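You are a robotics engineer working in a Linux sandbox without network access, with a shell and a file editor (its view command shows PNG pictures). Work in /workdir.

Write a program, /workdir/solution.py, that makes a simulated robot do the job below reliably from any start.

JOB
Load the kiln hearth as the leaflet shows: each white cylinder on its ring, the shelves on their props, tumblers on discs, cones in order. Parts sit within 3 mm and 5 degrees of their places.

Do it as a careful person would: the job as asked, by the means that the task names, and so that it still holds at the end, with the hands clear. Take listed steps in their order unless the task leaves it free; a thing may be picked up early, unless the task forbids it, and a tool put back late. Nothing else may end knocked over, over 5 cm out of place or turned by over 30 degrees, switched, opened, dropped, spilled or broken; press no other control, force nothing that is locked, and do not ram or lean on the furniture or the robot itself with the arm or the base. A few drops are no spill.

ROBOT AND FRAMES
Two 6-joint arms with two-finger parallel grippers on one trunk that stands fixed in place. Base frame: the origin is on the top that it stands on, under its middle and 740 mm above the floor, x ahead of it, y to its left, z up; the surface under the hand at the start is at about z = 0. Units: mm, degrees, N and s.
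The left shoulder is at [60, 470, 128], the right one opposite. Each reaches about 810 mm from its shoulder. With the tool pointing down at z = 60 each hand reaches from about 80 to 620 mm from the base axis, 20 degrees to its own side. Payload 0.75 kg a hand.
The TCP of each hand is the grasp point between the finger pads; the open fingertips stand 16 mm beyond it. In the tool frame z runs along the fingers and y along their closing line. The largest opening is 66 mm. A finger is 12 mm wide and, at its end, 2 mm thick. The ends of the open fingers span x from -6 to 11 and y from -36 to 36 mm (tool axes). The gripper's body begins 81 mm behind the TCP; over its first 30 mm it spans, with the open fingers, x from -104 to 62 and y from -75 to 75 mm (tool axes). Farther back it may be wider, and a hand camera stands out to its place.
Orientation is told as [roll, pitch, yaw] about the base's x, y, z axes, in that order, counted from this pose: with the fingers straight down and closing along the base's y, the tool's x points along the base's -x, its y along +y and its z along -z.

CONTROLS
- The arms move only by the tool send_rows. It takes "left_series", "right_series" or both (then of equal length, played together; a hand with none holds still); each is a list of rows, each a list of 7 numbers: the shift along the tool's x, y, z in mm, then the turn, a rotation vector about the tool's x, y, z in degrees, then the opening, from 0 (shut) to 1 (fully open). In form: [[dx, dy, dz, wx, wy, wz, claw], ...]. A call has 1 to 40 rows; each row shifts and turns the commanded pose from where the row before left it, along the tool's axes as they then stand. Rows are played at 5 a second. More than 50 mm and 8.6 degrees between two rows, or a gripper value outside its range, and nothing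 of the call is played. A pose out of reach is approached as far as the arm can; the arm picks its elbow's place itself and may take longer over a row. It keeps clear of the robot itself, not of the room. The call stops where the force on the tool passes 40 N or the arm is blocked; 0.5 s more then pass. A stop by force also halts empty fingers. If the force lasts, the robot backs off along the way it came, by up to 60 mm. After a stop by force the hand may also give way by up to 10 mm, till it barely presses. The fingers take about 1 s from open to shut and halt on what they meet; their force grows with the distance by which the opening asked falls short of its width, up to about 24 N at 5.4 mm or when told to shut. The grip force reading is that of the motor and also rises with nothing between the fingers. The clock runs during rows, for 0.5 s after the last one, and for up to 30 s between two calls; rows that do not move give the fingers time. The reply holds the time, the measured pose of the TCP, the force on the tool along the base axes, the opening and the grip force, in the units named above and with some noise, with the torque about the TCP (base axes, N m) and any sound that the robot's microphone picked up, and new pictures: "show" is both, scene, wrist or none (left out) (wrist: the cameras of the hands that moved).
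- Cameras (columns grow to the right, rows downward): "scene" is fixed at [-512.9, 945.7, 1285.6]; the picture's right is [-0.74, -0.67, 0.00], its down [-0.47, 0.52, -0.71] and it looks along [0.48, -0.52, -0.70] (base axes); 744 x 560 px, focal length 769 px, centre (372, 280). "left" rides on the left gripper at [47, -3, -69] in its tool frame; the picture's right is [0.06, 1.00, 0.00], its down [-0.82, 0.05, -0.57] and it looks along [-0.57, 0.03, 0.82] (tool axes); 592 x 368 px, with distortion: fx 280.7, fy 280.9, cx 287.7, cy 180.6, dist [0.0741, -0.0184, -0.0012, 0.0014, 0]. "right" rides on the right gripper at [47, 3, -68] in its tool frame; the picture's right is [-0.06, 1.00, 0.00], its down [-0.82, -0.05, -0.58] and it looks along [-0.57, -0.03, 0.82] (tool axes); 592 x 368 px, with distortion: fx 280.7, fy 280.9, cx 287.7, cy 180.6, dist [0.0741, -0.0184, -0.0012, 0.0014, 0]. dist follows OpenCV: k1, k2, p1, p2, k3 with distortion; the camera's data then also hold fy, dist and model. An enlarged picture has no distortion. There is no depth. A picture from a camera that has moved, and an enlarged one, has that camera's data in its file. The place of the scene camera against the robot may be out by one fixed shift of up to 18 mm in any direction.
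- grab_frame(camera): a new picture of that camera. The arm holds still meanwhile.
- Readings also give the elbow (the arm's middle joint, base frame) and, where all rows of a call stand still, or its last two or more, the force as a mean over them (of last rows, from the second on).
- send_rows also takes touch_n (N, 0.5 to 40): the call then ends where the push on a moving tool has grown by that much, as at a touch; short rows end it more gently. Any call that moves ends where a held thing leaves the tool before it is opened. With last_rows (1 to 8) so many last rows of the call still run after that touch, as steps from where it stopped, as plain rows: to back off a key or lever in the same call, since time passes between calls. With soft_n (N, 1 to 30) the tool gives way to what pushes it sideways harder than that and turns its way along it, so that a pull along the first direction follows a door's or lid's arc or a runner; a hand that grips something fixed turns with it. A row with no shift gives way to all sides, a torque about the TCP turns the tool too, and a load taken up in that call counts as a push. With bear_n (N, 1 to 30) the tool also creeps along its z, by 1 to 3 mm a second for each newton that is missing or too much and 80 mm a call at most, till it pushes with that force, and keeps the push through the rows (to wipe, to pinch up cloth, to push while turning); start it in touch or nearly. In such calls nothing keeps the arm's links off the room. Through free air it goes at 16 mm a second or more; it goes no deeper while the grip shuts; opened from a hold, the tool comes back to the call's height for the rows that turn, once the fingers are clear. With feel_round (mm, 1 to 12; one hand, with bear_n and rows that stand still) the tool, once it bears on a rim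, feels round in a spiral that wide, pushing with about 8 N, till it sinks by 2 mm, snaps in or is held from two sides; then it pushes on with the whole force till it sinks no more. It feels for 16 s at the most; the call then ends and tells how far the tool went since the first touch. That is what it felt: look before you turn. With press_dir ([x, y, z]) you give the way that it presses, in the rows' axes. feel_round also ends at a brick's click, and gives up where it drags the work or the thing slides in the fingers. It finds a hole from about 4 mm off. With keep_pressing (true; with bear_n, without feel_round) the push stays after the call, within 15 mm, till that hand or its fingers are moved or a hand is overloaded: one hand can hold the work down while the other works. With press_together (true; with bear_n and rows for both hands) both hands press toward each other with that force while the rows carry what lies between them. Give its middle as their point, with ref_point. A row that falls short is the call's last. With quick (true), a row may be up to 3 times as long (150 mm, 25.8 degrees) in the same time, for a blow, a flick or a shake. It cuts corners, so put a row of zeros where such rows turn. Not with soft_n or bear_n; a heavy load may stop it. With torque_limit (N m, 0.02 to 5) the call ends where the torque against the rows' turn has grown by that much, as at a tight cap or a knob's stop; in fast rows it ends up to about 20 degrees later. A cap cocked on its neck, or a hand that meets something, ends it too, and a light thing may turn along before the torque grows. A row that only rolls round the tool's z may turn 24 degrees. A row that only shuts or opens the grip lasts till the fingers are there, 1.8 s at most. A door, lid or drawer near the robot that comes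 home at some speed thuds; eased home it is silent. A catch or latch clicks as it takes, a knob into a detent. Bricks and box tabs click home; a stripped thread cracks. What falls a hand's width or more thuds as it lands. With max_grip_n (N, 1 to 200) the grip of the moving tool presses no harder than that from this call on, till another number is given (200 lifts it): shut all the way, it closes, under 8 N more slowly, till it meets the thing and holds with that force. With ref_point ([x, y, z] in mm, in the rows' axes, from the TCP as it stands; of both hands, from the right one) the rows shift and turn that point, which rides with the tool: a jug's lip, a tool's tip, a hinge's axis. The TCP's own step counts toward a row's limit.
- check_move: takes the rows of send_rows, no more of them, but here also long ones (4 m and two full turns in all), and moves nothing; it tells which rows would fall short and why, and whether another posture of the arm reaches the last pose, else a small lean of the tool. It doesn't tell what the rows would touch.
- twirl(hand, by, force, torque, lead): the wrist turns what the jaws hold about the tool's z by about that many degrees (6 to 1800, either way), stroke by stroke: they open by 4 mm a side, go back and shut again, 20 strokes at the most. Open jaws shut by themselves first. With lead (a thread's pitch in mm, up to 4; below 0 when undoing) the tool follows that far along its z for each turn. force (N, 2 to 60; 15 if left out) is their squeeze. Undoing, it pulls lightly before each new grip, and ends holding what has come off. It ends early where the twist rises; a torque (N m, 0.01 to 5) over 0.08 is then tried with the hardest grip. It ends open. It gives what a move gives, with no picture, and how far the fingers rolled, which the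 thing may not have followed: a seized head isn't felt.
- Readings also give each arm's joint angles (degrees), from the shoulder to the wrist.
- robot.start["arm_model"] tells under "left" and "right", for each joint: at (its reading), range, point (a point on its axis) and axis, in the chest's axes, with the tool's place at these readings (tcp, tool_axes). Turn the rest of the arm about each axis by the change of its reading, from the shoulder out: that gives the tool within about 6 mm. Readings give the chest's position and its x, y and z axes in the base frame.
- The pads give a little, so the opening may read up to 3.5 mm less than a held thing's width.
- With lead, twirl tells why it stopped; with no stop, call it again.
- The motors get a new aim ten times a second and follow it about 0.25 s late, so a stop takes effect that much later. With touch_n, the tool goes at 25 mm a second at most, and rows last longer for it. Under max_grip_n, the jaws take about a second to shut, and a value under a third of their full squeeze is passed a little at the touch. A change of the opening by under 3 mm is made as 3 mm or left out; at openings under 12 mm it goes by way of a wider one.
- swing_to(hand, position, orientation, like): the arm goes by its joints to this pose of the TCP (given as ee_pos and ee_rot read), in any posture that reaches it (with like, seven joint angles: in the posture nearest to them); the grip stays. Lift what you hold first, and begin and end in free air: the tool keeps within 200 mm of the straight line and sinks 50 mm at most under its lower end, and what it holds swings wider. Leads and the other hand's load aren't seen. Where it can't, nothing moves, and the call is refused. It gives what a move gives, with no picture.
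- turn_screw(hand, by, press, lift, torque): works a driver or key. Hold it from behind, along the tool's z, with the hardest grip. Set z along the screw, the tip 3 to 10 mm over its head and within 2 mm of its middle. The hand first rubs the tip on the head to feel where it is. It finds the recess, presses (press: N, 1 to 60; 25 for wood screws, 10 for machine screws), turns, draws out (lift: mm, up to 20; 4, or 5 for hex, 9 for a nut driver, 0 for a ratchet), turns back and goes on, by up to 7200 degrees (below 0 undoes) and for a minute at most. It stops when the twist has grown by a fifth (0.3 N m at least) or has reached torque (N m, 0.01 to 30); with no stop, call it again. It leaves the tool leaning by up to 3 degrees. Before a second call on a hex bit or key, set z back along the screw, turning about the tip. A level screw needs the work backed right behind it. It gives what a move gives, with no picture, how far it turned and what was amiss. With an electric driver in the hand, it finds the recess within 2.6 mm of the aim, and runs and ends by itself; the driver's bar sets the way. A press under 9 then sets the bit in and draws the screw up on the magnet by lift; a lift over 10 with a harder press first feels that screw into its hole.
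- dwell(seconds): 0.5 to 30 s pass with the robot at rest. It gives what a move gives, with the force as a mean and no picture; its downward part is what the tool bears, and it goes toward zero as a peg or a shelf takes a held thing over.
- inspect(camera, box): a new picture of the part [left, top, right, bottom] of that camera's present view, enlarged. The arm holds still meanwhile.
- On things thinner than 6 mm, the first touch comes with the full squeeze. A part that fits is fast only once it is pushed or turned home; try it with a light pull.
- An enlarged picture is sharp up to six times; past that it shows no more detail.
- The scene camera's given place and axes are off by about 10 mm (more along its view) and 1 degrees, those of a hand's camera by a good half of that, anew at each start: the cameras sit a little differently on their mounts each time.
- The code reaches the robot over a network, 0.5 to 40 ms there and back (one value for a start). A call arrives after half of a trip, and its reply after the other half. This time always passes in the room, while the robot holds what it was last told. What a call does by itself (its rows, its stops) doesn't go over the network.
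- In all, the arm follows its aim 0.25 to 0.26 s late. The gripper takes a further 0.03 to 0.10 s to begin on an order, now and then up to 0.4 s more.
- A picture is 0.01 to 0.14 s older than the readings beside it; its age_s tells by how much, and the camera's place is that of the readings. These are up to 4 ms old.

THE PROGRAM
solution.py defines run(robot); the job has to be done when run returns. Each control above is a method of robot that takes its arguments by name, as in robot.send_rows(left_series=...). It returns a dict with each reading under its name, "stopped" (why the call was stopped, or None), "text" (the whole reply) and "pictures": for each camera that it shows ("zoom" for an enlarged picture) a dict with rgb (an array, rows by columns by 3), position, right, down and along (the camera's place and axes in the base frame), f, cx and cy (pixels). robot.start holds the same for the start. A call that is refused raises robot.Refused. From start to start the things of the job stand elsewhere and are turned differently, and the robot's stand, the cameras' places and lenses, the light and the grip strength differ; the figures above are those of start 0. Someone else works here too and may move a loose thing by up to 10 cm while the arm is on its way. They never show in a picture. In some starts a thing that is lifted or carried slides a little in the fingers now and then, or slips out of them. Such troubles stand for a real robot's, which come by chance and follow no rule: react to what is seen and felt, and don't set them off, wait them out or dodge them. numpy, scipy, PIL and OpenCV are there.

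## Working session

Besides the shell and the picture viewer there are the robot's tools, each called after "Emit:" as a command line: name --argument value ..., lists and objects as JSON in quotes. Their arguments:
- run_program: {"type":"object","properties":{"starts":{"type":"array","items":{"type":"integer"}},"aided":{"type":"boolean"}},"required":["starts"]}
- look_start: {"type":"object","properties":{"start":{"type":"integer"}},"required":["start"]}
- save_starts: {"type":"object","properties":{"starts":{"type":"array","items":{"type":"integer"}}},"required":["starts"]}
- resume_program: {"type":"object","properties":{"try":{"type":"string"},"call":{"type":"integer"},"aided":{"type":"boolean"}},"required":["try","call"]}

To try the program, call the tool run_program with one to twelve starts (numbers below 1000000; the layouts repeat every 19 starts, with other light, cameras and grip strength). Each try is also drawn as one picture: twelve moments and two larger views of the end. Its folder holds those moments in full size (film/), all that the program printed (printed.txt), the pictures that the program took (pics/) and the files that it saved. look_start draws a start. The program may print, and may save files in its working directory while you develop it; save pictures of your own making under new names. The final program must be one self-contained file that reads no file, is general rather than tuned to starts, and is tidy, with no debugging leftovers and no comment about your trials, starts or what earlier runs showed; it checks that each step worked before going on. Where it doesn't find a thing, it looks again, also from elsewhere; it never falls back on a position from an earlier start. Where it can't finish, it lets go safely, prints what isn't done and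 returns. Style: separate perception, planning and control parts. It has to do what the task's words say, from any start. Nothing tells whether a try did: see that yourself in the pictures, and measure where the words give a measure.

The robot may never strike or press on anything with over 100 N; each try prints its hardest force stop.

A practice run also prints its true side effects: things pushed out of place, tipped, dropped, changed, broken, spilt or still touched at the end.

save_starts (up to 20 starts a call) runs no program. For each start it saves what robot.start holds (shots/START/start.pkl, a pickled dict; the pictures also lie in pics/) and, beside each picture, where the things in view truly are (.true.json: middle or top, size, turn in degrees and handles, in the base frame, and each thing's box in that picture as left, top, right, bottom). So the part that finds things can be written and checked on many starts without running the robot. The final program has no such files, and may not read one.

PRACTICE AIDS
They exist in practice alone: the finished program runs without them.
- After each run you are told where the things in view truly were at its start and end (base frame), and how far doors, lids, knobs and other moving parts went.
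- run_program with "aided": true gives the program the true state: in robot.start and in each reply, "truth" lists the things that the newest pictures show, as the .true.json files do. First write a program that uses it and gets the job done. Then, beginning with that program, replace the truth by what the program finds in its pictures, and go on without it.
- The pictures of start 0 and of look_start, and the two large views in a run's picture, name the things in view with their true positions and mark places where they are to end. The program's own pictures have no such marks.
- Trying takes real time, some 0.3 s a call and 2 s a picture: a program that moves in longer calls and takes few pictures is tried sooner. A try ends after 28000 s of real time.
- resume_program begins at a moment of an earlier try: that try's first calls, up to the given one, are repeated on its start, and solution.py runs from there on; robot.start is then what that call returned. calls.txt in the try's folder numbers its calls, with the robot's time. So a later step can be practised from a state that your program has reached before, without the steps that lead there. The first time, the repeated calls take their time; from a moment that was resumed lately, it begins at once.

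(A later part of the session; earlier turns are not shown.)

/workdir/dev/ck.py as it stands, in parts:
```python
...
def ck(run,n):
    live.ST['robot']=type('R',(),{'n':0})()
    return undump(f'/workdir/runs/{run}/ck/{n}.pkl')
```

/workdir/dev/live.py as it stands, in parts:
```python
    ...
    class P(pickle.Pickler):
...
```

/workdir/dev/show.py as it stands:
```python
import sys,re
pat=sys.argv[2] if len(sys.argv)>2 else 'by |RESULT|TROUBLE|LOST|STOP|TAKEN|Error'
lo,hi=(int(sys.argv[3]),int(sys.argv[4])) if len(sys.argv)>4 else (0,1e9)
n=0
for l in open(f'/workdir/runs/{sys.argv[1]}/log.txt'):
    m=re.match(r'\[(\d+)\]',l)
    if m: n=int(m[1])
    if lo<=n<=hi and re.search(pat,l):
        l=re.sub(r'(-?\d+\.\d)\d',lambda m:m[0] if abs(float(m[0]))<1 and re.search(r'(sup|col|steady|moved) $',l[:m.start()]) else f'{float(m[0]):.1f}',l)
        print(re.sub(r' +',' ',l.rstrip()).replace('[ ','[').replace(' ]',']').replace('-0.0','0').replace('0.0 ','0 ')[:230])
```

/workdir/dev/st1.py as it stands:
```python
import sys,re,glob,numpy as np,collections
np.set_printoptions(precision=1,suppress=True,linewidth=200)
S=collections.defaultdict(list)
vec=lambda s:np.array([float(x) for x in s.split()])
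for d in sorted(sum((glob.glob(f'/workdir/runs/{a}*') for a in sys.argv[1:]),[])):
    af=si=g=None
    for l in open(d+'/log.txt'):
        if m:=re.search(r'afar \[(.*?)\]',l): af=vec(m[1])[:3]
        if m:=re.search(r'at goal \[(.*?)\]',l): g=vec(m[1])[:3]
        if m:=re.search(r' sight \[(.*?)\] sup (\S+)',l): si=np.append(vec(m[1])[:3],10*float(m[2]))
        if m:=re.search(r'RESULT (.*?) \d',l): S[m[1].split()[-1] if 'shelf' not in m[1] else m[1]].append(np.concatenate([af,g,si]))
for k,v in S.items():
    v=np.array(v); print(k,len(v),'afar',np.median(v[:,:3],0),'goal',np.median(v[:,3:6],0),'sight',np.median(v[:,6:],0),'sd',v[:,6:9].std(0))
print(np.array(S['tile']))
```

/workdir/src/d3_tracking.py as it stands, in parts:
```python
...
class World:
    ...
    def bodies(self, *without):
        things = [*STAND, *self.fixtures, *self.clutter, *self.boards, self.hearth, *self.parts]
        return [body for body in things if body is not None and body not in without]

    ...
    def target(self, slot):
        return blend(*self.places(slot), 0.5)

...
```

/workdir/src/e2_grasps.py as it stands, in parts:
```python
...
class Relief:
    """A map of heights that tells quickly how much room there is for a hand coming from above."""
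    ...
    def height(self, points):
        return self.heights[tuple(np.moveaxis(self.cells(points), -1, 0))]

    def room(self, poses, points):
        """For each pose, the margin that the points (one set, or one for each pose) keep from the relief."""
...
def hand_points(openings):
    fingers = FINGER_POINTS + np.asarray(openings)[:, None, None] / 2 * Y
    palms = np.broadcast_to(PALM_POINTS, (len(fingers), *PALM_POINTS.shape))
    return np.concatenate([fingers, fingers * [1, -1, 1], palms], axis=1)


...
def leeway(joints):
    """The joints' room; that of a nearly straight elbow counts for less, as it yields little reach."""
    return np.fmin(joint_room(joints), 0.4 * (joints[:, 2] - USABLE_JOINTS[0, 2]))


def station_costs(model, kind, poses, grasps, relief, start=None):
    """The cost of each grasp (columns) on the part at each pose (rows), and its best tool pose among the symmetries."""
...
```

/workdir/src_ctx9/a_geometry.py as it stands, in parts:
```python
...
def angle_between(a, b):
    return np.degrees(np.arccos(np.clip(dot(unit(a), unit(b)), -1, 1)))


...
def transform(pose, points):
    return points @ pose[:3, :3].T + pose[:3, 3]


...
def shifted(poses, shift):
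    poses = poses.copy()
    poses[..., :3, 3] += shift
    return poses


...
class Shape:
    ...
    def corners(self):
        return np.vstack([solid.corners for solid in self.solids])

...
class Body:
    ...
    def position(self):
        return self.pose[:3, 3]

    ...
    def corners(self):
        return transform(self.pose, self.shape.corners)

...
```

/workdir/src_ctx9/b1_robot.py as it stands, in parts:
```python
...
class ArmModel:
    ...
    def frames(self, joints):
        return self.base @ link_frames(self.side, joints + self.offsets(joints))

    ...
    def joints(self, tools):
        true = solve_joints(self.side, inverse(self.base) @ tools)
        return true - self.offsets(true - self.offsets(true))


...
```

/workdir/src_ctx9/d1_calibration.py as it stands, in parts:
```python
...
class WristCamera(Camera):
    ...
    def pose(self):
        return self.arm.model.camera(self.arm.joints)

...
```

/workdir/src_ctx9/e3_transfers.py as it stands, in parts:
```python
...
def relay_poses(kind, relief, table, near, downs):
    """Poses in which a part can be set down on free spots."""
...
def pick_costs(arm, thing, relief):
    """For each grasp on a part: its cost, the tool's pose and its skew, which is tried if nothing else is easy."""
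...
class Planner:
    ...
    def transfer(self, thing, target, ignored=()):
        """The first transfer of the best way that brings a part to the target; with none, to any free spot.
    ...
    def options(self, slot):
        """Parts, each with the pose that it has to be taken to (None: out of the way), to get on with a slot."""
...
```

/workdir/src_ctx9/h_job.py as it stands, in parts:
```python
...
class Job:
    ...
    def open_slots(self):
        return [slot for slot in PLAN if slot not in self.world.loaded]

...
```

```bash
cd /workdir; N=2200 python dev/sum.py 031; python dev/show.py 031_start74 'found|fixtures|NOTE|LOST' 0 900 | cut -c1-220
```

```text
031_start72 |212 ncyli R20=0.5/0.0 |255 wcyli R20=0.3/0.0 |291 mcyli R10=0.8/0.0 |338 rrprop L30=0.7/0.0 |375 frprop L20=0.7/0.0 |423 rlprop L10=0.7/0.0 |460 flprop L0=0.6/0.2 |508 rshel L10=0.4/0.0 |558 fshel L0=0.7/0.0 |605 ldisc R40=0.7/0.0 |642 rdisc R30=0.4/0.0 |681 gtumb R40=2.0/0.0 |720 gtumb L10=1.0/0.0 |760 btumb R20=0.6/0.0 |799 plaq R30=1.5/0.1 |843 tile R3=1.1/0.3 |879 ycone R40=0.5/0.2 |926 pcone R30=0.6/0.9 |969 pcone R20=0.9/0.9 <1024 END 18 t=1192 cpu=120 mem=457> 

031_start74 |227 ncyli R10=3.4/0.0 |264 ncyli R10=0.7/0.0 |306 wcyli R10=0.5/0.0 |346 mcyli R10=0.4/0.0 |385 rrprop R30=0.3/0.0 |424 frprop L10 relay . |454 frprop R20=0.4/0.0 |495 rlprop L20 .=0.6/0.1 |576 flprop L10=0.5/0.2 <633 NOTE no transfer> <671 NOTE no transfer> <709 NOTE no transfer> <747 NOTE no transfer> <785 NOTE no transfer> !! lib.Trouble: no shelf was found that the hands can take <823 END 7 t=863 cpu=104 mem=473> 

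031_start75 |119 ncyli R30=0.4/0.0 |163 wcyli R30=0.5/0.0 |205 mcyli R10=0.6/0.0 |246 rrprop L40=0.6/0.2 |288 frprop L20=0.4/0.0 |330 rlprop L10=0.7/0.1 <371 NOTE no transfer> <389 NOTE no transfer> <407 NOTE no transfer> |425 flprop L14s-14 c26 <436 fingers did not close squarely on prop> |438 flprop L14s-14 c31=1.1/0.1 |488 rshel L20=1.2/0.2 |534 fshel L10=0.6/0.2 |576 ldisc R29=1.2/0.0 |617 rdisc R30=2.2/0.0 |665 rdisc R30=2.6/0.0 |704 rdisc R30=1.1/0.0 |740 gtumb R50=0.8/0.0 |778 btumb R30=1.7/0.0 |811 plaq R30=2.0/0.2 |853 tile R10=0.6/0.1 |892 ycone R40=0.3/0.4 |939 pcone R40 <941 pink cone is not where it should be> |957 pcone R21 c39 relay . |986 pcone R43 c18=1.9/0.2 |1033 pcone R30=0.6/0.8 <1087 END 18 t=1217 cpu=122 mem=420> 

031_start77 |124 ncyli R50=0.2/0.0 |160 wcyli R10=0.4/0.0 |194 mcyli R10=0.8/0.0 |236 rrprop R40=0.4/0.2 |272 frprop L10 relay . |300 frprop R20=0.4/0.1 |339 rlprop L20=1.0/0.1 |375 flprop L30=0.2/0.2 |423 rshel L40=0.7/0.2 |458 fshel L30=0.6/0.1 |494 ldisc R10=0.8/0.0 |531 rdisc R40=0.4/0.0 |566 gtumb R10=0.7/0.0 |603 btumb R0=1.5/0.0 |640 plaq R0=1.5/0.0 |679 tile R0=0.8/0.3 |714 ycone R0 c38 relay . |742 ycone R43 c18=0.8/1.0 |784 pcone R0=0.8/1.3 |825 pcone R20=1.1/0.7 <911 FAULT plaque 0.75> |911 plaq R0 =1.1/0.3 <958 END 18 t=1082 cpu=115 mem=469> 

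031_start81 |214 ncyli R10 c18 relay . |241 ncyli R40=0.4/0.0 |281 wcyli R20=0.8/0.0 |319 mcyli R20=0.2/0.0 |359 rrprop L30=0.7/0.2 |396 frprop L20=0.9/0.1 |437 rlprop L20=0.6/0.1 |476 flprop L10 c17 relay . |500 flprop L40=1.1/0.1 |555 rshel L20=0.8/0.2 |599 fshel L10=0.9/0.3 |639 ldisc R40=1.2/0.0 |685 rdisc R20=1.1/0.0 |722 gtumb R40=0.6/0.0 |763 btumb R20=1.4/0.0 |804 plaq R17s-14 c30 relay . |833 plaq R20=1.4/0.1 |873 tile R10=1.1/0.1 |912 ycone R40=0.6/0.1 |958 pcone R30=0.9/0.3 |1010 pcone R30 relay |1025 pcone R30 c52 relay . |1051 pcone R43 c20=0.7/0.4 <1122 FAULT plaque 0.76> |1122 plaq L0 =1.2/0.1 <1161 END 18 t=1345 cpu=139 mem=457> 

[135] fixtures [358.3 226.0] 0.2 0.7; [359.3 -363.9] 0.3 0.7; [517.3 -69.7] 0.1 0.7; [334.1 -69.5] 0.1 0.7; hearth [381.1 -66.1 0.]
[135] found shelf [461.6 225.7 19.3] tilt 2 sup 0.78 col 0.74
[135] found shelf [370.9 224.5 20.0] tilt 2 sup 0.72 col 0.73
[135] found blue tumbler [381.3 -360.4 35.9] tilt 0 sup 0.87 col 0.87
[135] found disc [438.9 -270.1 13.6] tilt 2 sup 0.82 col 0.98
[135] found pink cone [412.9 -477.4 40.1] tilt 0 sup 0.85 col 0.97
[135] found disc [566.4 -467.4 5.2] tilt 1 sup 0.84 col 0.97
[135] found tile [331.8 -423.5 44.8] tilt 0 sup 0.83 col 0.98
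[135] found green tumbler [192.1 -388.3 30.8] tilt 15 sup 0.83 col 0.85
[135] found yellow cone [583. -332.9 31.7] tilt 0 sup 0.78 col 0.98
[135] found prop [298.8 156.1 44.0] tilt 1 sup 0.79 col 0.83
[135] found prop [153.3 307.5 36.4] tilt 0 sup 0.75 col 0.84
[135] found prop [288.7 233.6 45.6] tilt 1 sup 0.72 col 0.78
[135] found prop [161.3 69.2 36.2] tilt 0 sup 0.78 col 0.85
[135] found narrow cylinder [447.8 -558.1 30.6] tilt 0 sup 0.90 col 0.95
[135] found medium cylinder [220.4 -556.4 27.8] tilt 0 sup 0.91 col 0.81
[135] found wide cylinder [112.7 -280.4 24.2] tilt 0 sup 0.74 col 0.82
[135] found plaque [267.2 -265.1 16.4] tilt 0 sup 0.80 col 0.98
[135] found purple cone [329.6 -536.9 2.9] tilt 93 sup 0.62 col 0.94
[227] found purple cone [329.3 -536.2 3.8] tilt 93 sup 0.85 col 0.94
[633] NOTE no transfer
[652] found shelf [461.9 225.7 18.6] tilt 2 sup 0.82 col 0.76
[671] found shelf [370.1 226.0 21.2] tilt 2 sup 0.86 col 0.75
[671] NOTE no transfer
[690] found shelf [462.0 225.6 18.4] tilt 2 sup 0.85 col 0.75
[709] found shelf [370 226.1 21.4] tilt 2 sup 0.86 col 0.75
[709] NOTE no transfer
[728] found shelf [461.8 225.7 18.6] tilt 2 sup 0.85 col 0.75
[747] found shelf [370.5 225.9 20.6] tilt 2 sup 0.87 col 0.74
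[747] NOTE no transfer
[766] found shelf [462. 225.6 18.4] tilt 2 sup 0.84 col 0.75
[785] found shelf [369.2 226.5 22.9] tilt 2 sup 0.85 col 0.74
[785] NOTE no transfer
[804] found shelf [461.6 225.8 19.0] tilt 2 sup 0.83 col 0.75
[823] found shelf [371.2 225.6 19.3] tilt 2 sup 0.86 col 0.73
 raise Trouble(f"no {slot.kind.name} was found that the hands can take")
lib.Trouble: no shelf was found that the hands can take
```

```bash
cd /workdir/dev; cat ck.py; ls ../runs/031_start74/ck; python show.py 031_start74 'sightings|hearth in' 0 140 | cut -c1-200; cat > q1.py <<'EOF'
from ck import *
job=ck('031_start74',633); w=job.world
for t in w.loose:
    if t.kind is SHELF:
        print(t.position,angle_between(t.pose[:3,2],Z),t.pose[:3,2],t.corners[:,2].min())
        rel=Relief(w.bodies(t))
        for arm in job.cell.arms: print(arm.hand,pick_costs(arm,t,rel)[0].min())
slot=job.open_slots[0]; print(slot.name); tg=w.target(slot)
for arm in job.cell.arms: print(arm.hand,station_costs(arm.model,SHELF,tg[None],GRASPS[SHELF],Relief(w.bodies()))[0].min())
for c in w.clutter: print('clutter',c.corners.min(0),c.corners.max(0))
for a in job.cell.arms: print(a.model.errors)
EOF
python q1.py
```

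```text
"""offline access to checkpoints: job=ck('023_start21',1196)"""
import os,sys; sys.path.insert(0,'/workdir/dev'); os.makedirs('/tmp/ck',exist_ok=True); os.chdir('/tmp/ck')
import live
from live import *
def ck(run,n):
    live.ST['robot']=type('R',(),{'n':0})()
    return undump(f'/workdir/runs/{run}/ck/{n}.pkl')
227.pkl
264.pkl
306.pkl
346.pkl
385.pkl
424.pkl
454.pkl
495.pkl
576.pkl
633.pkl
[26] left sightings 6 [4.8 0.3 0.1 0.1 0.1 0.2]
[39] left sightings 12 [4.7 0.4 0.2 0.1 0.3 0.4 0.2 0.3 0.5 0.5 0.4 0.8]
[60] right sightings 10 [0.2 0.1 0.4 0.3 0.2 0.5 0.1 0.2 1.0 0.8]
[63] hearth in scene moved [0. 0. -0.1 0. -0. 0.]
[461.92 230.22  17.98] 3.094346871286643 [-0.05  0.02  1.  ] 9.0
left inf
right inf
[369.43 226.02  22.  ] 0.0 [-0. -0.  1.] 17.0
left 0.6902686872352433
right inf
rear shelf
left 3.2899643993708017
right 0.8404073574029678
clutter [240. 380.  -4.] [440. 580.  88.]
[ -0.25   0.02   0.24   0.44   0.4   -0.3    0.    -0.12  -0.09  -0.25   0.18   0.     0.06   1.3    1.38   0.18  -0.1    0.01   3.94   3.04 -17.74  -0.26  -0.14  -0.15]
[-0.15 -0.15  0.29  1.2  -0.68  0.38  0.    0.01  0.04 -0.19 -0.15  0.   -0.06 -1.3  -1.46  0.01 -0.28 -0.    9.36  5.22  3.38 -0.28  0.71  0.34]
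```

```bash
cd /workdir/dev; cat > q1.py <<'EOF'
from ck import *
job=ck('031_start74',633); w=job.world; g=GRASPS[SHELF]
slot=job.open_slots[0]; tg=w.target(slot); print(tg[:3,3])
print([round(angle_between(t[:3,2],-Z)*np.sign(t[1,2])) for t in g.tools])
t=[t for t in w.loose if t.kind is SHELF][1]; rel=Relief(w.bodies(t))
for arm in job.cell.arms:
    print(arm.hand,pick_costs(arm,t,rel)[0]); print('  place',station_costs(arm.model,SHELF,tg[None],g,rel)[0])
print([(a.position,b is None) for a,b in job.planner.options(slot)])
print(job.planner.transfer(t,tg).cost)
arm=job.cell.arms[0]
for s in SHELF.symmetries:
  for tool in tg@s@g.tools:
    if tool[2,2]<0: print(tool[:3,2],arm.model.joints(tool),arm.model.joints(shifted(tool,55*Z)),rel.room(tool[None],hand_points([66])[0]))
print(relay_poses(SHELF,rel,w.table,t.position[None],[-Z])[:,:3,3])
EOF
python q1.py
```

```text
[424.09 -68.47 121.  ]
[0, 10, 20, 30, 40, -30, -20, -10]
left [0.69 0.77 1.08  inf  inf 2.8  1.69 1.  ]
  place [[ inf  inf  inf  inf 3.29  inf  inf  inf]]
right [inf inf inf inf inf inf inf inf]
  place [[ inf 0.95 0.84 1.23 1.87 2.46 1.48 1.28]]
[(array([461.92, 230.22,  17.98]), False), (array([369.43, 226.02,  22.  ]), False)]
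inf
[ 0.  0. -1.] [nan nan nan nan nan nan] [nan nan nan nan nan nan] [12.]
[ 0.01  0.17 -0.98] [nan nan nan nan nan nan] [nan nan nan nan nan nan] [12.]
[ 0.02  0.34 -0.94] [nan nan nan nan nan nan] [nan nan nan nan nan nan] [12.]
[ 0.03  0.5  -0.87] [nan nan nan nan nan nan] [nan nan nan nan nan nan] [12.]
[ 0.04  0.64 -0.77] [nan nan nan nan nan nan] [nan nan nan nan nan nan] [12.]
[-0.03 -0.5  -0.87] [ 49.95  52.72  29.88  20.51  75.12 -44.45] [nan nan nan nan nan nan] [12.]
[-0.02 -0.34 -0.94] [nan nan nan nan nan nan] [nan nan nan nan nan nan] [12.]
[-0.01 -0.17 -0.98] [nan nan nan nan nan nan] [nan nan nan nan nan nan] [12.]
[ 0.  0. -1.] [nan nan nan nan nan nan] [nan nan nan nan nan nan] [12.]
[-0.01 -0.17 -0.98] [nan nan nan nan nan nan] [nan nan nan nan nan nan] [12.]
[-0.02 -0.34 -0.94] [nan nan nan nan nan nan] [nan nan nan nan nan nan] [12.]
[-0.03 -0.5  -0.87] [ 49.77  51.59  32.33  20.71  73.95 134.89] [nan nan nan nan nan nan] [12.]
[-0.04 -0.64 -0.77] [ 47.65  43.77  51.05  32.14  58.78 124.1 ] [ 47.63  43.9   40.28  29.42  67.88 130.23] [12.]
[ 0.03  0.5  -0.87] [nan nan nan nan nan nan] [nan nan nan nan nan nan] [12.]
[ 0.02  0.34 -0.94] [nan nan nan nan nan nan] [nan nan nan nan nan nan] [12.]
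[ 0.01  0.17 -0.98] [nan nan nan nan nan nan] [nan nan nan nan nan nan] [12.]
[[  90.  220.    5.]
 [  90.  220.    5.]
 [  90.  220.    5.]
 [  90.  220.    5.]
 [  90.  220.    5.]
 [  90.  220.    5.]
 [  90.  160.    5.]
 [  90.  160.    5.]
 [  90.  160.    5.]
 [  90.  160.    5.]
 [  90.  160.    5.]
 [  90.  160.    5.]
 [ 590.  450.    5.]
 [ 590.  450.    5.]
 [ 590.  450.    5.]
 [ 590.  450.    5.]
 [ 590.  450.    5.]
 [ 590.  450.    5.]
 [ 580.  510.    5.]
 [ 580.  510.    5.]
 [ 580.  510.    5.]
 [ 580.  510.    5.]
 [ 580.  510.    5.]
 [ 580.  510.    5.]
 [ 570.  570.    5.]
 [ 570.  570.    5.]
 [ 570.  570.    5.]
 [ 570.  570.    5.]
 [ 570.  570.    5.]
 [ 570.  570.    5.]
 [ 130. -130.    5.]
 [ 130. -130.    5.]
 [ 130. -130.    5.]
 [ 130. -130.    5.]
 [ 130. -130.    5.]
 [ 130. -130.    5.]
 [  80. -170.    5.]
 [  80. -170.    5.]
 [  80. -170.    5.]
 [  80. -170.    5.]
 [  80. -170.    5.]
 [  80. -170.    5.]
 [  90. -230.    5.]
 [  90. -230.    5.]
 [  90. -230.    5.]
 [  90. -230.    5.]
 [  90. -230.    5.]
 [  90. -230.    5.]
 [ 450. -620.    5.]
 [ 450. -620.    5.]
 [ 450. -620.    5.]
 [ 450. -620.    5.]
 [ 450. -620.    5.]
 [ 450. -620.    5.]
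 [ 510. -620.    5.]
 [ 510. -620.    5.]
 [ 510. -620.    5.]
 [ 510. -620.    5.]
 [ 510. -620.    5.]
 [ 510. -620.    5.]
 [ 570. -620.    5.]
 [ 570. -620.    5.]
 [ 570. -620.    5.]
 [ 570. -620.    5.]
 [ 570. -620.    5.]
 [ 570. -620.    5.]]
```

```bash
cd /workdir/dev; cat > q1.py <<'EOF'
from ck import *
job=ck('031_start74',633); w=job.world; g=GRASPS[SHELF]
slot=job.open_slots[0]; tg=w.target(slot); print(tg[:3,3])
t=[t for t in w.loose if t.kind is SHELF][1]; rel=Relief(w.bodies(t))
arm=job.cell.arms[0]
for s in SHELF.symmetries:
  for tool in t.pose@s@g.tools:
    if tool[2,2]<0 and tool[1,2]<-0.2:
        j=arm.model.joints(tool); H=hand_points([66])[0]; P=transform(tool,H); gap=P[:,2]-rel.height(P); i=gap.argmin()
        fr=arm.model.frames(j[None])
        print(tool[:3,2],j,leeway(j[None]),rel.room(tool[None],H),'min gap',gap[i],P[i],H[i],[rel.room(fr[:,k],p) for k,p in LINK_POINTS.items()])
print(g.tools[:,:3,3])
EOF
python q1.py
```

```text
[424.09 -68.47 121.  ]
[ 0.   -0.5  -0.87] [ 24.9   12.48 120.94  42.96  41.28 -96.88] [27.28] [10.] min gap 4.000000000000096 [333.93 225.85  13.  ] [  6.  -35.5  16. ] [array([12.]), array([12.]), array([12.])]
[ 0.   -0.34 -0.94] [ 29.72  12.73 116.7   25.55  42.91 -78.08] [28.91] [10.] min gap 4.000000000000092 [333.93 227.45  13.  ] [  6.  -35.5  16. ] [array([12.]), array([12.]), array([12.])]
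[ 0.   -0.34 -0.94] [ 29.32  12.66 117.08  25.73  42.77 101.33] [28.77] [10.] min gap 4.000000000000096 [333.93 227.45  13.  ] [-3.  35.5 16. ] [array([12.]), array([12.]), array([12.])]
[ 0.   -0.5  -0.87] [ 24.5   12.53 121.25  43.21  41.21  82.43] [27.21] [0.] min gap -15.277975799033356 [360.94 386.86  72.72] [-112.53    8.2  -116.2 ] [array([12.]), array([12.]), array([12.])]
[ 0.   -0.64 -0.77] [ 19.81  14.08 124.62  60.26  43.8   63.39] [29.8] [0.] min gap -48.264067660016124 [339.11 387.83  39.74] [-111.11   30.02 -109.61] [array([12.]), array([12.]), array([12.])]
[[ 0.   -1.5   8.  ]
 [ 0.   -2.87  7.62]
 [ 0.   -4.15  7.06]
 [ 0.   -5.3   6.36]
 [ 0.   -6.29  5.19]
 [ 0.    2.7   7.86]
 [ 0.    1.33  8.09]
 [ 0.   -0.09  8.14]]
```

```bash
cd /workdir; cat src/d1_calibration.py | sed -n 1,170p; cat dev/p1.py
```

```text
# ======================================================================================================
# Perception: the cameras, and their calibration on the hearth
# ======================================================================================================

class Camera:
    """Takes enlarged pictures, which are free of distortion, around given points."""

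    def __init__(self, robot, name):
        self.robot, self.name = robot, name
        picture = robot.start["pictures"][name]
        self.size = np.array(picture["rgb"].shape[1::-1], float)
        self.focal, self.centre = picture["f"], np.array([picture["cx"], picture["cy"]])
        self.radial = picture.get("dist", (0, 0))[:2]
        self.neutral = np.zeros(2)

    def box_around(self, points, padding):
        local = transform(inverse(self.pose), points)
        flat = np.clip(local[:, :2] / np.maximum(local[:, 2:], 1), -1.2, 1.2)
        square = dot(flat, flat)[:, None]
        pixels = self.centre + self.focal * flat * (1 + self.radial[0] * square + self.radial[1] * square ** 2)
        pixels = np.clip(pixels, 0, self.size)
        share = np.clip(((np.ptp(pixels, axis=0) * padding + 10) / self.size).max(), 1 / 6, 1)
        corner = np.clip((pixels.min(0) + pixels.max(0) - share * self.size) / 2, 0, (1 - share) * self.size)
        return np.concatenate([corner, corner + share * self.size])

    def picture(self, box):
        return self.robot.inspect(camera=self.name, box=[int(round(v)) for v in box])["pictures"]["zoom"]

    def view(self, points, padding=1.1):
        return self.view_of_box(self.box_around(points, padding))

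    def tiles(self, split):
        """The whole picture as split x split enlarged views."""
        size = self.size / split
        return [self.view_of_box([*size * (i, j), *size * (i + 1, j + 1)]) for i in range(split) for j in range(split)]


class SceneCamera(Camera):
    def __init__(self, robot, arms):
        super().__init__(robot, "scene")
        self.arms = arms
        self.given = self.pose = camera_pose(robot.start["pictures"]["scene"])

    def view_of_box(self, box):
        picture = self.picture(box)
        blockers = STAND + [body for arm in self.arms for body in arm.bodies()]
        return View(picture, self.pose @ inverse(self.given) @ camera_pose(picture), blockers, self.neutral)


class WristCamera(Camera):
    def __init__(self, robot, arm):
        super().__init__(robot, arm.hand)
        self.arm = arm

    @property
    def pose(self):
        return self.arm.model.camera(self.arm.joints)

    def view_of_box(self, box):
        arm, picture = self.arm, self.picture(box)
        arm.note_camera(picture)
        fingers = [Body(solids_shape(*body.shape.solids[:2]), body.pose) for body in arm.bodies()[-2:]]
        return View(picture, self.pose, fingers + STAND, self.neutral)


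def level_grid(centre, half_x, half_y, step):
    xs, ys = ((np.arange(-int(half / step), int(half / step) + 1) + round(middle / step)) * step
              for middle, half in zip(centre, (half_x, half_y)))
    return np.stack(np.meshgrid(xs, ys, [0.0]), -1).reshape(-1, 3)


def best_ratings(ratings, offsets, count, apart):
    """Row and column of the best ratings whose offsets lie apart from each other."""
    rows, best = ratings.argmax(0), ratings.max(0)
    chosen = []
    while len(chosen) < count and best.max() > 0:
        column = best.argmax()
        chosen.append((rows[column], column))
        best = np.where(np.linalg.norm(offsets - offsets[column], axis=1) < apart, -1, best)
    return chosen


def find_hearth(view, others=()):
    """Look all over the middle of the table; returns the hearth's pose as the view has it, and its support."""
    centre, step = np.array([340.0, 0, 0]), 8.0
    poses = np.array([flat_pose(*centre, yaw) for yaw in np.arange(-40, 41, 4)])
    offsets = level_grid((0, 0), 220, 300, step)
    ratings = rate_poses(view, HEARTH.thinned(260), poses, offsets, step)
    found = [(np.eye(4), 0.0)]
    for row, column in best_ratings(ratings, offsets, 6, 14):
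        pose = shifted(poses[row], offsets[column])
        fit = register([view], [Body(HEARTH, pose)], pose[:3, 3], (20, 20, 15, 2, 2, 4), 9, others)
        found.append((fit.shift @ pose, fit.support * min(1.0, fit.evidence / 200)))
    return max(found, key=lambda entry: entry[1])


@dataclass
class Sighting:
    """Where a camera was in the hearth's frame, and the whitening of that measure's error about the hearth."""
    camera: np.ndarray
    whitening: np.ndarray
    joints: np.ndarray = None


def sight_hearth(view, hearth, others=()):
    """Measure the camera against the hearth; the view's own pose may be off by several degrees."""
    sweep = itertools.product(np.arange(-8, 8.1), np.arange(-8, 8.1), (-6, -3, 0, 3, 6))
    shifts = np.array([motion(np.concatenate([[0, 0, 0], view.pose[:3, :3] @ v]), view.eye) for v in sweep])
    step = np.linalg.norm(view.eye - hearth.position) * np.radians(0.9)
    ratings = rate_poses(view, hearth.shape.thinned(300), shifts @ hearth.pose, np.zeros((1, 3)), step)[:, 0]

    def best_from(starts, reach):
        return max((register([view], [hearth], hearth.position, (40, 40, 40, 5, 5, 5), reach, others, start)
                    for start in starts), key=lambda f: f.evidence)

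    fit = best_from(shifts[np.argsort(-ratings)[:4]], 1.6 * step)
    if fit.evidence > 100:   # a slightly wrong tilt can fit nearly as well as the right one
        covariance = np.linalg.inv(fit.information)
        tilts = [sign * covariance[axis] / covariance[axis, axis] ** 0.5 for axis in (3, 4) for sign in (12, -12)]
        fit = best_from([fit.shift, *(motion(tilt, hearth.position) @ fit.shift for tilt in tilts)], 0.1 * step)
    if fit.support < 0.55 or fit.evidence < 200:
        return None
    covariance = np.linalg.inv(fit.information) + np.diag([0.15] * 3 + [0.05] * 3) ** 2
    return Sighting(inverse(fit.shift @ hearth.pose) @ view.pose, np.linalg.cholesky(np.linalg.inv(covariance)).T)


def calibrate(models, sightings, hearth_pose):
    """The arm models and the hearth's level pose that explain each arm's sightings best."""
    level = np.array([*hearth_pose[:2, 3], yaw_of(hearth_pose)])
    spread = np.concatenate([ArmModel.SPREAD] * len(models) + [[60, 60, 6]])

    def unpack(values):
        errors = np.split(values[:-3] * spread[:-3], len(models))
        x, y, yaw = level + values[-3:] * spread[-3:]
        return [ArmModel(m.side, m.given_mount, e) for m, e in zip(models, errors)], flat_pose(x, y, 0, yaw)

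    def misses(values):
        trial_models, hearth = unpack(values)
        rows = []
        for model, seen in zip(trial_models, sightings):
            cameras = model.camera(np.reshape([s.joints for s in seen], (-1, 6)))
            rows += [s.whitening @ twist_between(camera, hearth @ s.camera, hearth[:3, 3])
                     for camera, s in zip(cameras, seen)]
        return np.array(rows)

    values = np.concatenate([m.errors for m in models] + [np.zeros(3)]) / spread
    trust = np.ones((sum(map(len, sightings)), 1))
    for power in (0.5, 0.5, 0.5, 1, 1):
        now = misses(values)
        jacobian = np.array([((misses(values + 1e-3 * axis) - now) * 1e3 * trust).ravel()
                             for axis in np.eye(len(values))]).T
        step = np.linalg.solve(jacobian.T @ jacobian + np.eye(len(values)),
                               -jacobian.T @ (now * trust).ravel() - values)
        values = values + step
        trust = (1 + (misses(values) ** 2).mean(1, keepdims=True) / 4) ** -power
    return unpack(values)


def place_scene_camera(camera, sighting, hearth):
    """The scene camera's pose, from its sighting of the hearth and from where it is said to be."""
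    seen = hearth.pose @ sighting.camera

    def misses(twist):
        pose = motion(twist, camera.given[:3, 3]) @ camera.given
        return np.concatenate([sighting.whitening @ twist_between(pose, seen, hearth.position),
                               twist / [15, 15, 15, 1.2, 1.2, 1.2]])

    return motion(least_squares(misses, np.zeros(6), diff_step=1e-4).x, camera.given[:3, 3]) @ camera.given
from lib import *
from types import SimpleNamespace as NS
KN={k.name:k for k in KINDS}
def world_of(s):
    F=pickle.load(open(f'/workdir/data/found{s}.pkl','rb')); S=pickle.load(open(f'/workdir/data/s{s}.pkl','rb'))
    w=World(); w.parts=[part(KN[n],seated(part(KN[n],p))) for n,p in F['parts']]; fx=[Body(sh,p) for sh,p in zip((BOARDS[1],BOARDS[-1],LEAFLET),F['fix'])]
    w.hearth=Body(HEARTH,F['hearth']); w.table=Body(TABLETOP,F['table']); w.boards=fx[:2]
    w.fixtures=[fx[2],Body(WALLS,w.table.pose)]; w.clutter=[Body(solids_shape(Solid(c)),np.eye(4)) for c in F['clutter']]
    arms=[NS(model=ArmModel(m.side,m.given_mount,m.errors),joints=PARKS[0],hand='LR'[i]) for i,m in enumerate(S['models'])]
    return w,arms
if __name__=='__main__':
  for s in map(int,sys.argv[1:]):
    w,arms=world_of(s); pl=Planner(w,arms); out=[]; t=time.time()
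    for slot in PLAN:
        for k in range(6):
            for q in range(4):
                tr=pl.next_transfer(slot)
                if tr: break
                w.trim_clutter(6.); out.append('trim')
            if not tr:
                out.append(f'**{slot.name} NONE**'); p=[p for p in w.loose if p.kind is slot.kind][0]; p.pose=w.target(slot); w.loaded[slot]=p; break
            txt=f'{tr.arm.hand}{angle_between(tr.tool[:3,2],-Z):.0f}/{tr.cost:.0f}'+(f's{tr.skew}' if tr.skew else '')
            if not tr.final or tr.cost>12: out.append(f'{slot.name}:{"" if tr.thing.kind is slot.kind else "["+tr.thing.kind.name+"]"}{txt}'+('' if tr.final else f'->{tr.goal[:3,3].astype(int).tolist()}'))
            tr.thing.pose=tr.goal
            if tr.final: w.loaded[slot]=tr.thing; break
    print(s,f'{time.time()-t:.0f}s',w.hearth.position[:2].astype(int),'; '.join(out),flush=True)
```

```bash
cd /workdir; python dev/show.py 031_start74 'drift|held|afar|lowered|goal|sight |RESULT|closed' 227 272 | cut -c1-150; echo; python dev/show.py 031_start75 'drift|held|afar|lowered|goal|sight |RESULT|closed' 636 712 | cut -c1-150; python dev/st1.py 031 | head -9
```

```text
[229] sight [0.2 0.6 0.1 0 0 1.1] sup 0.77 ev 63
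[233] sight [-0.1 0.1 0.2 -0.1 0.1 2.7] sup 0.71 ev 63
[236] sight [0.7 0.2 0 0 0 -2.4] sup 0.66 ev 60
[241] closed [1.3 0.1 0.3 0.3 -0.3 0.1] sup 0.61 ev 48
[243] held steady 0.59/47 moved 0.72/58 [0.3 0.1 -0.2 -0.3 1.1 -0.3]
[245] held steady 0.52/41 moved 0.55/48 [1.2 0.4 -0.8 -1.2 3.9 0.0]
[248] drift [-0.1 0.6 0.5 -0.2 -0.2 0] sup 0.84 ev 137 scene [0.1 0 -0.1] 0.9/402
[248] held steady 0.50/40 moved 0.54/43 [0.3 0.1 0 -0.5 1.0 -0.6]
[248] afar [0.6 0.3 0.4 -0.1 0.1 0] 0.5/11
[252] drift [-0.1 0.6 -0.1 0 -0.1 0.2] sup 0.75 ev 91 scene [0 0 0] 0.8/298
[252] held steady 0.33/26 moved 0.54/40 [0.5 0.4 -0.6 -0.8 3.9 0.2] TAKEN
[252] afar [0 0.1 -0.1 0.1 0.1 -0.] 0.1/1
[256] lowered [0 -0.1 2.3] [-0.3 -0.2 1.5 0.1 -0.1 0.2] [-1.8 -4.2 0.6]
[259] drift [0.3 -0.5 0.1 0.1 0 -0.1] sup 0.81 ev 102 scene [0 0 -0.1] 0.8/296
[259] held steady 0.44/38 moved 0.55/43 [-1.3 -0.5 0.9 0.7 -3.9 0.1]
[259] afar [-0.1 0 0 0 0.1 -0.] 0.1/2
[259] at goal [-0.4 0.2 1.4 0 -0.1 0.3]
[264] drift [-0.1 -0.3 -0.3 0. -0.1 -0.1] sup 0.83 ev 201 scene [0.1 0 -0.1] 0.8/368
[264] sight [-3.4 -0.7 0.2 0 -0. -0.9] sup 0.58 ev 95
[264] RESULT narrow cylinder 3.4 mm 0 deg
[266] sight [-0.2 0.1 -0.7 0 0 0] sup 0.61 ev 50
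[270] sight [0.1 0.2 -0.3 0 0 0.1] sup 0.57 ev 49

[637] drift [-0.1 -1.0 0.1 0.2 0.1 -0.2] sup 0.71 ev 342 scene [0.1 0.3 0.4] 0.8/373
[637] held steady 0.89/50 moved 0.91/51 [-0.3 -0.1 -0.1 0.1 1.6 0.1]
[637] afar [-0.3 -0.2 -0.3 -0.1 0.1 0] 0.7/38
[641] drift [0.4 0.5 0.7 -0.4 0.1 -0.1] sup 0.69 ev 255 scene [-0.1 0.3 0.2] 0.8/504
[641] held steady 0.69/38 moved 0.95/52 [-0.2 0.2 0 -0.2 2.1 -0.2] TAKEN
[641] afar [0.3 0.1 0.7 -1.0 -0.2 0.1] 0.7/36
[649] lowered [1.3 -0.1 1.7] [1.1 -0.1 -0.2 -0.1 -0.1 -0.1] [5.6 5.2 0.1]
[652] lowered [-0.2 0.3 2.4] [0.6 1.1 1.6 0.2 -0.2 0.2] [9.9 9.9 3.9]
[657] lowered [-0.1 -0. 2.5] [0.5 0.8 2.6 0.2 -0.1 -0.1] [-5.6 -6.4 -3.8]
[660] drift [-0.4 -0.3 -0.7 0.3 -0.2 0.1] sup 0.73 ev 263 scene [-0.1 0.3 0.2] 0.8/515
[660] held steady 0.77/43 moved 0.95/52 [-0.7 -0.3 0.3 0.1 2.4 -0.1]
[660] afar [-0.2 -0.1 -0.4 0.3 0.4 -0.1] 0.7/35
[660] at goal [0.8 1.2 2.8 0.2 0.4 -0.3]
[665] drift [-0.3 -0.1 0.4 0.1 -0.1 0.1] sup 0.67 ev 439 scene [-0.4 0.6 0.5] 0.8/577
[665] sight [0.9 1.3 -0.3 0 -0.1 0.0] sup 0.83 ev 123
[665] RESULT right disc 2.2 mm 0 deg
[667] sight [-0.3 -0.5 1.3 -0. 0. -0.] sup 0.95 ev 59
[669] sight [0.1 -0.1 -1.2 0. 0. 0.] sup 0.97 ev 60
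[672] sight [0 -0.1 0.1 0. 0. -0.] sup 0.93 ev 58
[676] closed [-0.1 -0. -0.1 0 0 0.0] sup 0.93 ev 51
[678] held steady 0.86/47 moved 0.88/49 [-0.1 0 -0.1 -0.1 1.5 -0.2]
[681] drift [0.1 -1.2 0 0.3 0.1 -0.2] sup 0.70 ev 343 scene [0.1 0.3 0.4] 0.8/345
[681] held steady 0.86/47 moved 0.90/50 [-0.1 0 -0.1 -0.1 1.0 -0.3]
[681] afar [-0.3 -0.3 -0.2 0 -0.1 0.0] 0.8/41
[685] drift [-0.4 -0.2 0.1 0.1 -0.2 0] sup 0.72 ev 268 scene [-0.1 0.3 0.2] 0.8/474
[685] held steady 0.34/19 moved 0.95/52 [0.1 0.2 0.1 0.1 2.0 0.1] TAKEN
[685] afar [-0.1 -0.1 0.1 -1.2 0 0.1] 0.7/39
[689] lowered [-0.1 -0.2 2.5] [-0.1 1.2 0.1 0 0.2 0.0] [-1.5 -2.7 -3.4]
[696] lowered [-0.7 -0.5 3.1] [0.8 0.6 0.2 0 -0.1 -0.1] [-0.4 0.8 -0.6]
[699] drift [0.2 0.1 0.1 0 -0.1 0.1] sup 0.74 ev 257 scene [-0.1 0.4 0.2] 0.8/538
[699] held steady 0.81/46 moved 0.95/53 [-0.2 0.1 0.1 -0.1 1.7 -0.1]
[699] afar [-0.1 -0.1 0.1 -0.2 -0.3 0.1] 0.7/37
[699] at goal [0.6 0.5 0.4 -0.2 -0.3 0.0]
[704] drift [-0.3 0.1 0.2 0 0 0.1] sup 0.67 ev 449 scene [-0.3 0.6 0.4] 0.8/575
[704] sight [1.5 1.2 -0.3 0 -0.1 0] sup 0.81 ev 119
[704] RESULT right disc 2.6 mm 0 deg
[706] sight [-0.2 -0.7 1.6 0. 0. -0.] sup 0.95 ev 59
[708] sight [0.1 0.1 -0.1 -0. -0. -0.] sup 0.89 ev 55
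[711] sight [0.1 -0.2 -0.8 -0. -0. -0.] sup 0.87 ev 54
cylinder 16 afar [ 0.  -0.1  0.1] goal [-0.2 -0.2  0.4] sight [-0.2 -0.1 -0.   5.9] sd [0.9 0.4 0.4]
prop 20 afar [0. 0. 0.] goal [-0.1  0.   0. ] sight [-0.1  0.  -0.3  8.3] sd [0.4 0.5 0.3]
rear shelf 4 afar [-0.7  0.9 -0.6] goal [0.3 0.3 1. ] sight [0.4 0.4 0.1 6.7] sd [0.6 0.4 0.1]
front shelf 4 afar [-0.1 -0.2  0.1] goal [-0.2  0.6  1.9] sight [-0.1  0.5  0.5  7.5] sd [0.4 0.3 0.5]
disc 10 afar [ 0.  -0.1  0.1] goal [ 0.1 -0.1  0.3] sight [-0.1 -0.  -0.1  8.2] sd [0.6 0.6 0.2]
tumbler 9 afar [ 0.  -0.1  0. ] goal [ 0.1 -0.   0.4] sight [-0.2  0.2  0.4  7.7] sd [0.7 0.7 0.4]
plaque 6 afar [ 0.1 -0.1  0.2] goal [0.3 0.1 0.6] sight [ 0.1  0.  -0.4  8.2] sd [0.5 0.6 0.4]
tile 4 afar [ 0.1 -0.4 -0.1] goal [-0.  -0.1  0.2] sight [-0.   0.3  0.3  6.6] sd [0.2 0.5 1.4]
cone 12 afar [ 0.   0.1 -0.2] goal [0.2 0.3 1. ] sight [-0.2  0.5  0.7  8.6] sd [0.4 0.7 0.7]
```

```bash
cd /workdir; ls; wc -l src/*.py; cat dev/q1.py
```

```text
data
data_bak
dev
layouts.txt
pics
resume.txt
runs
shots
solution.py
src
src_ctx6
src_ctx8
src_ctx9
start0
   324 src/a_geometry.py
   158 src/b1_robot.py
   210 src/b2_things.py
   288 src/c_vision.py
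   170 src/d1_calibration.py
   300 src/d2_finder.py
   209 src/d3_tracking.py
   123 src/e1_routes.py
   216 src/e2_grasps.py
   210 src/e3_transfers.py
   147 src/f1_arm.py
    44 src/g1_cell.py
   194 src/g2_survey.py
   300 src/g3_handling.py
   109 src/h_job.py
  3002 total
from ck import *
job=ck('031_start74',633); w=job.world; g=GRASPS[SHELF]
slot=job.open_slots[0]; tg=w.target(slot); print(tg[:3,3])
t=[t for t in w.loose if t.kind is SHELF][1]; rel=Relief(w.bodies(t))
arm=job.cell.arms[0]
for s in SHELF.symmetries:
  for tool in t.pose@s@g.tools:
    if tool[2,2]<0 and tool[1,2]<-0.2:
        j=arm.model.joints(tool); H=hand_points([66])[0]; P=transform(tool,H); gap=P[:,2]-rel.height(P); i=gap.argmin()
        fr=arm.model.frames(j[None])
        print(tool[:3,2],j,leeway(j[None]),rel.room(tool[None],H),'min gap',gap[i],P[i],H[i],[rel.room(fr[:,k],p) for k,p in LINK_POINTS.items()])
print(g.tools[:,:3,3])
```

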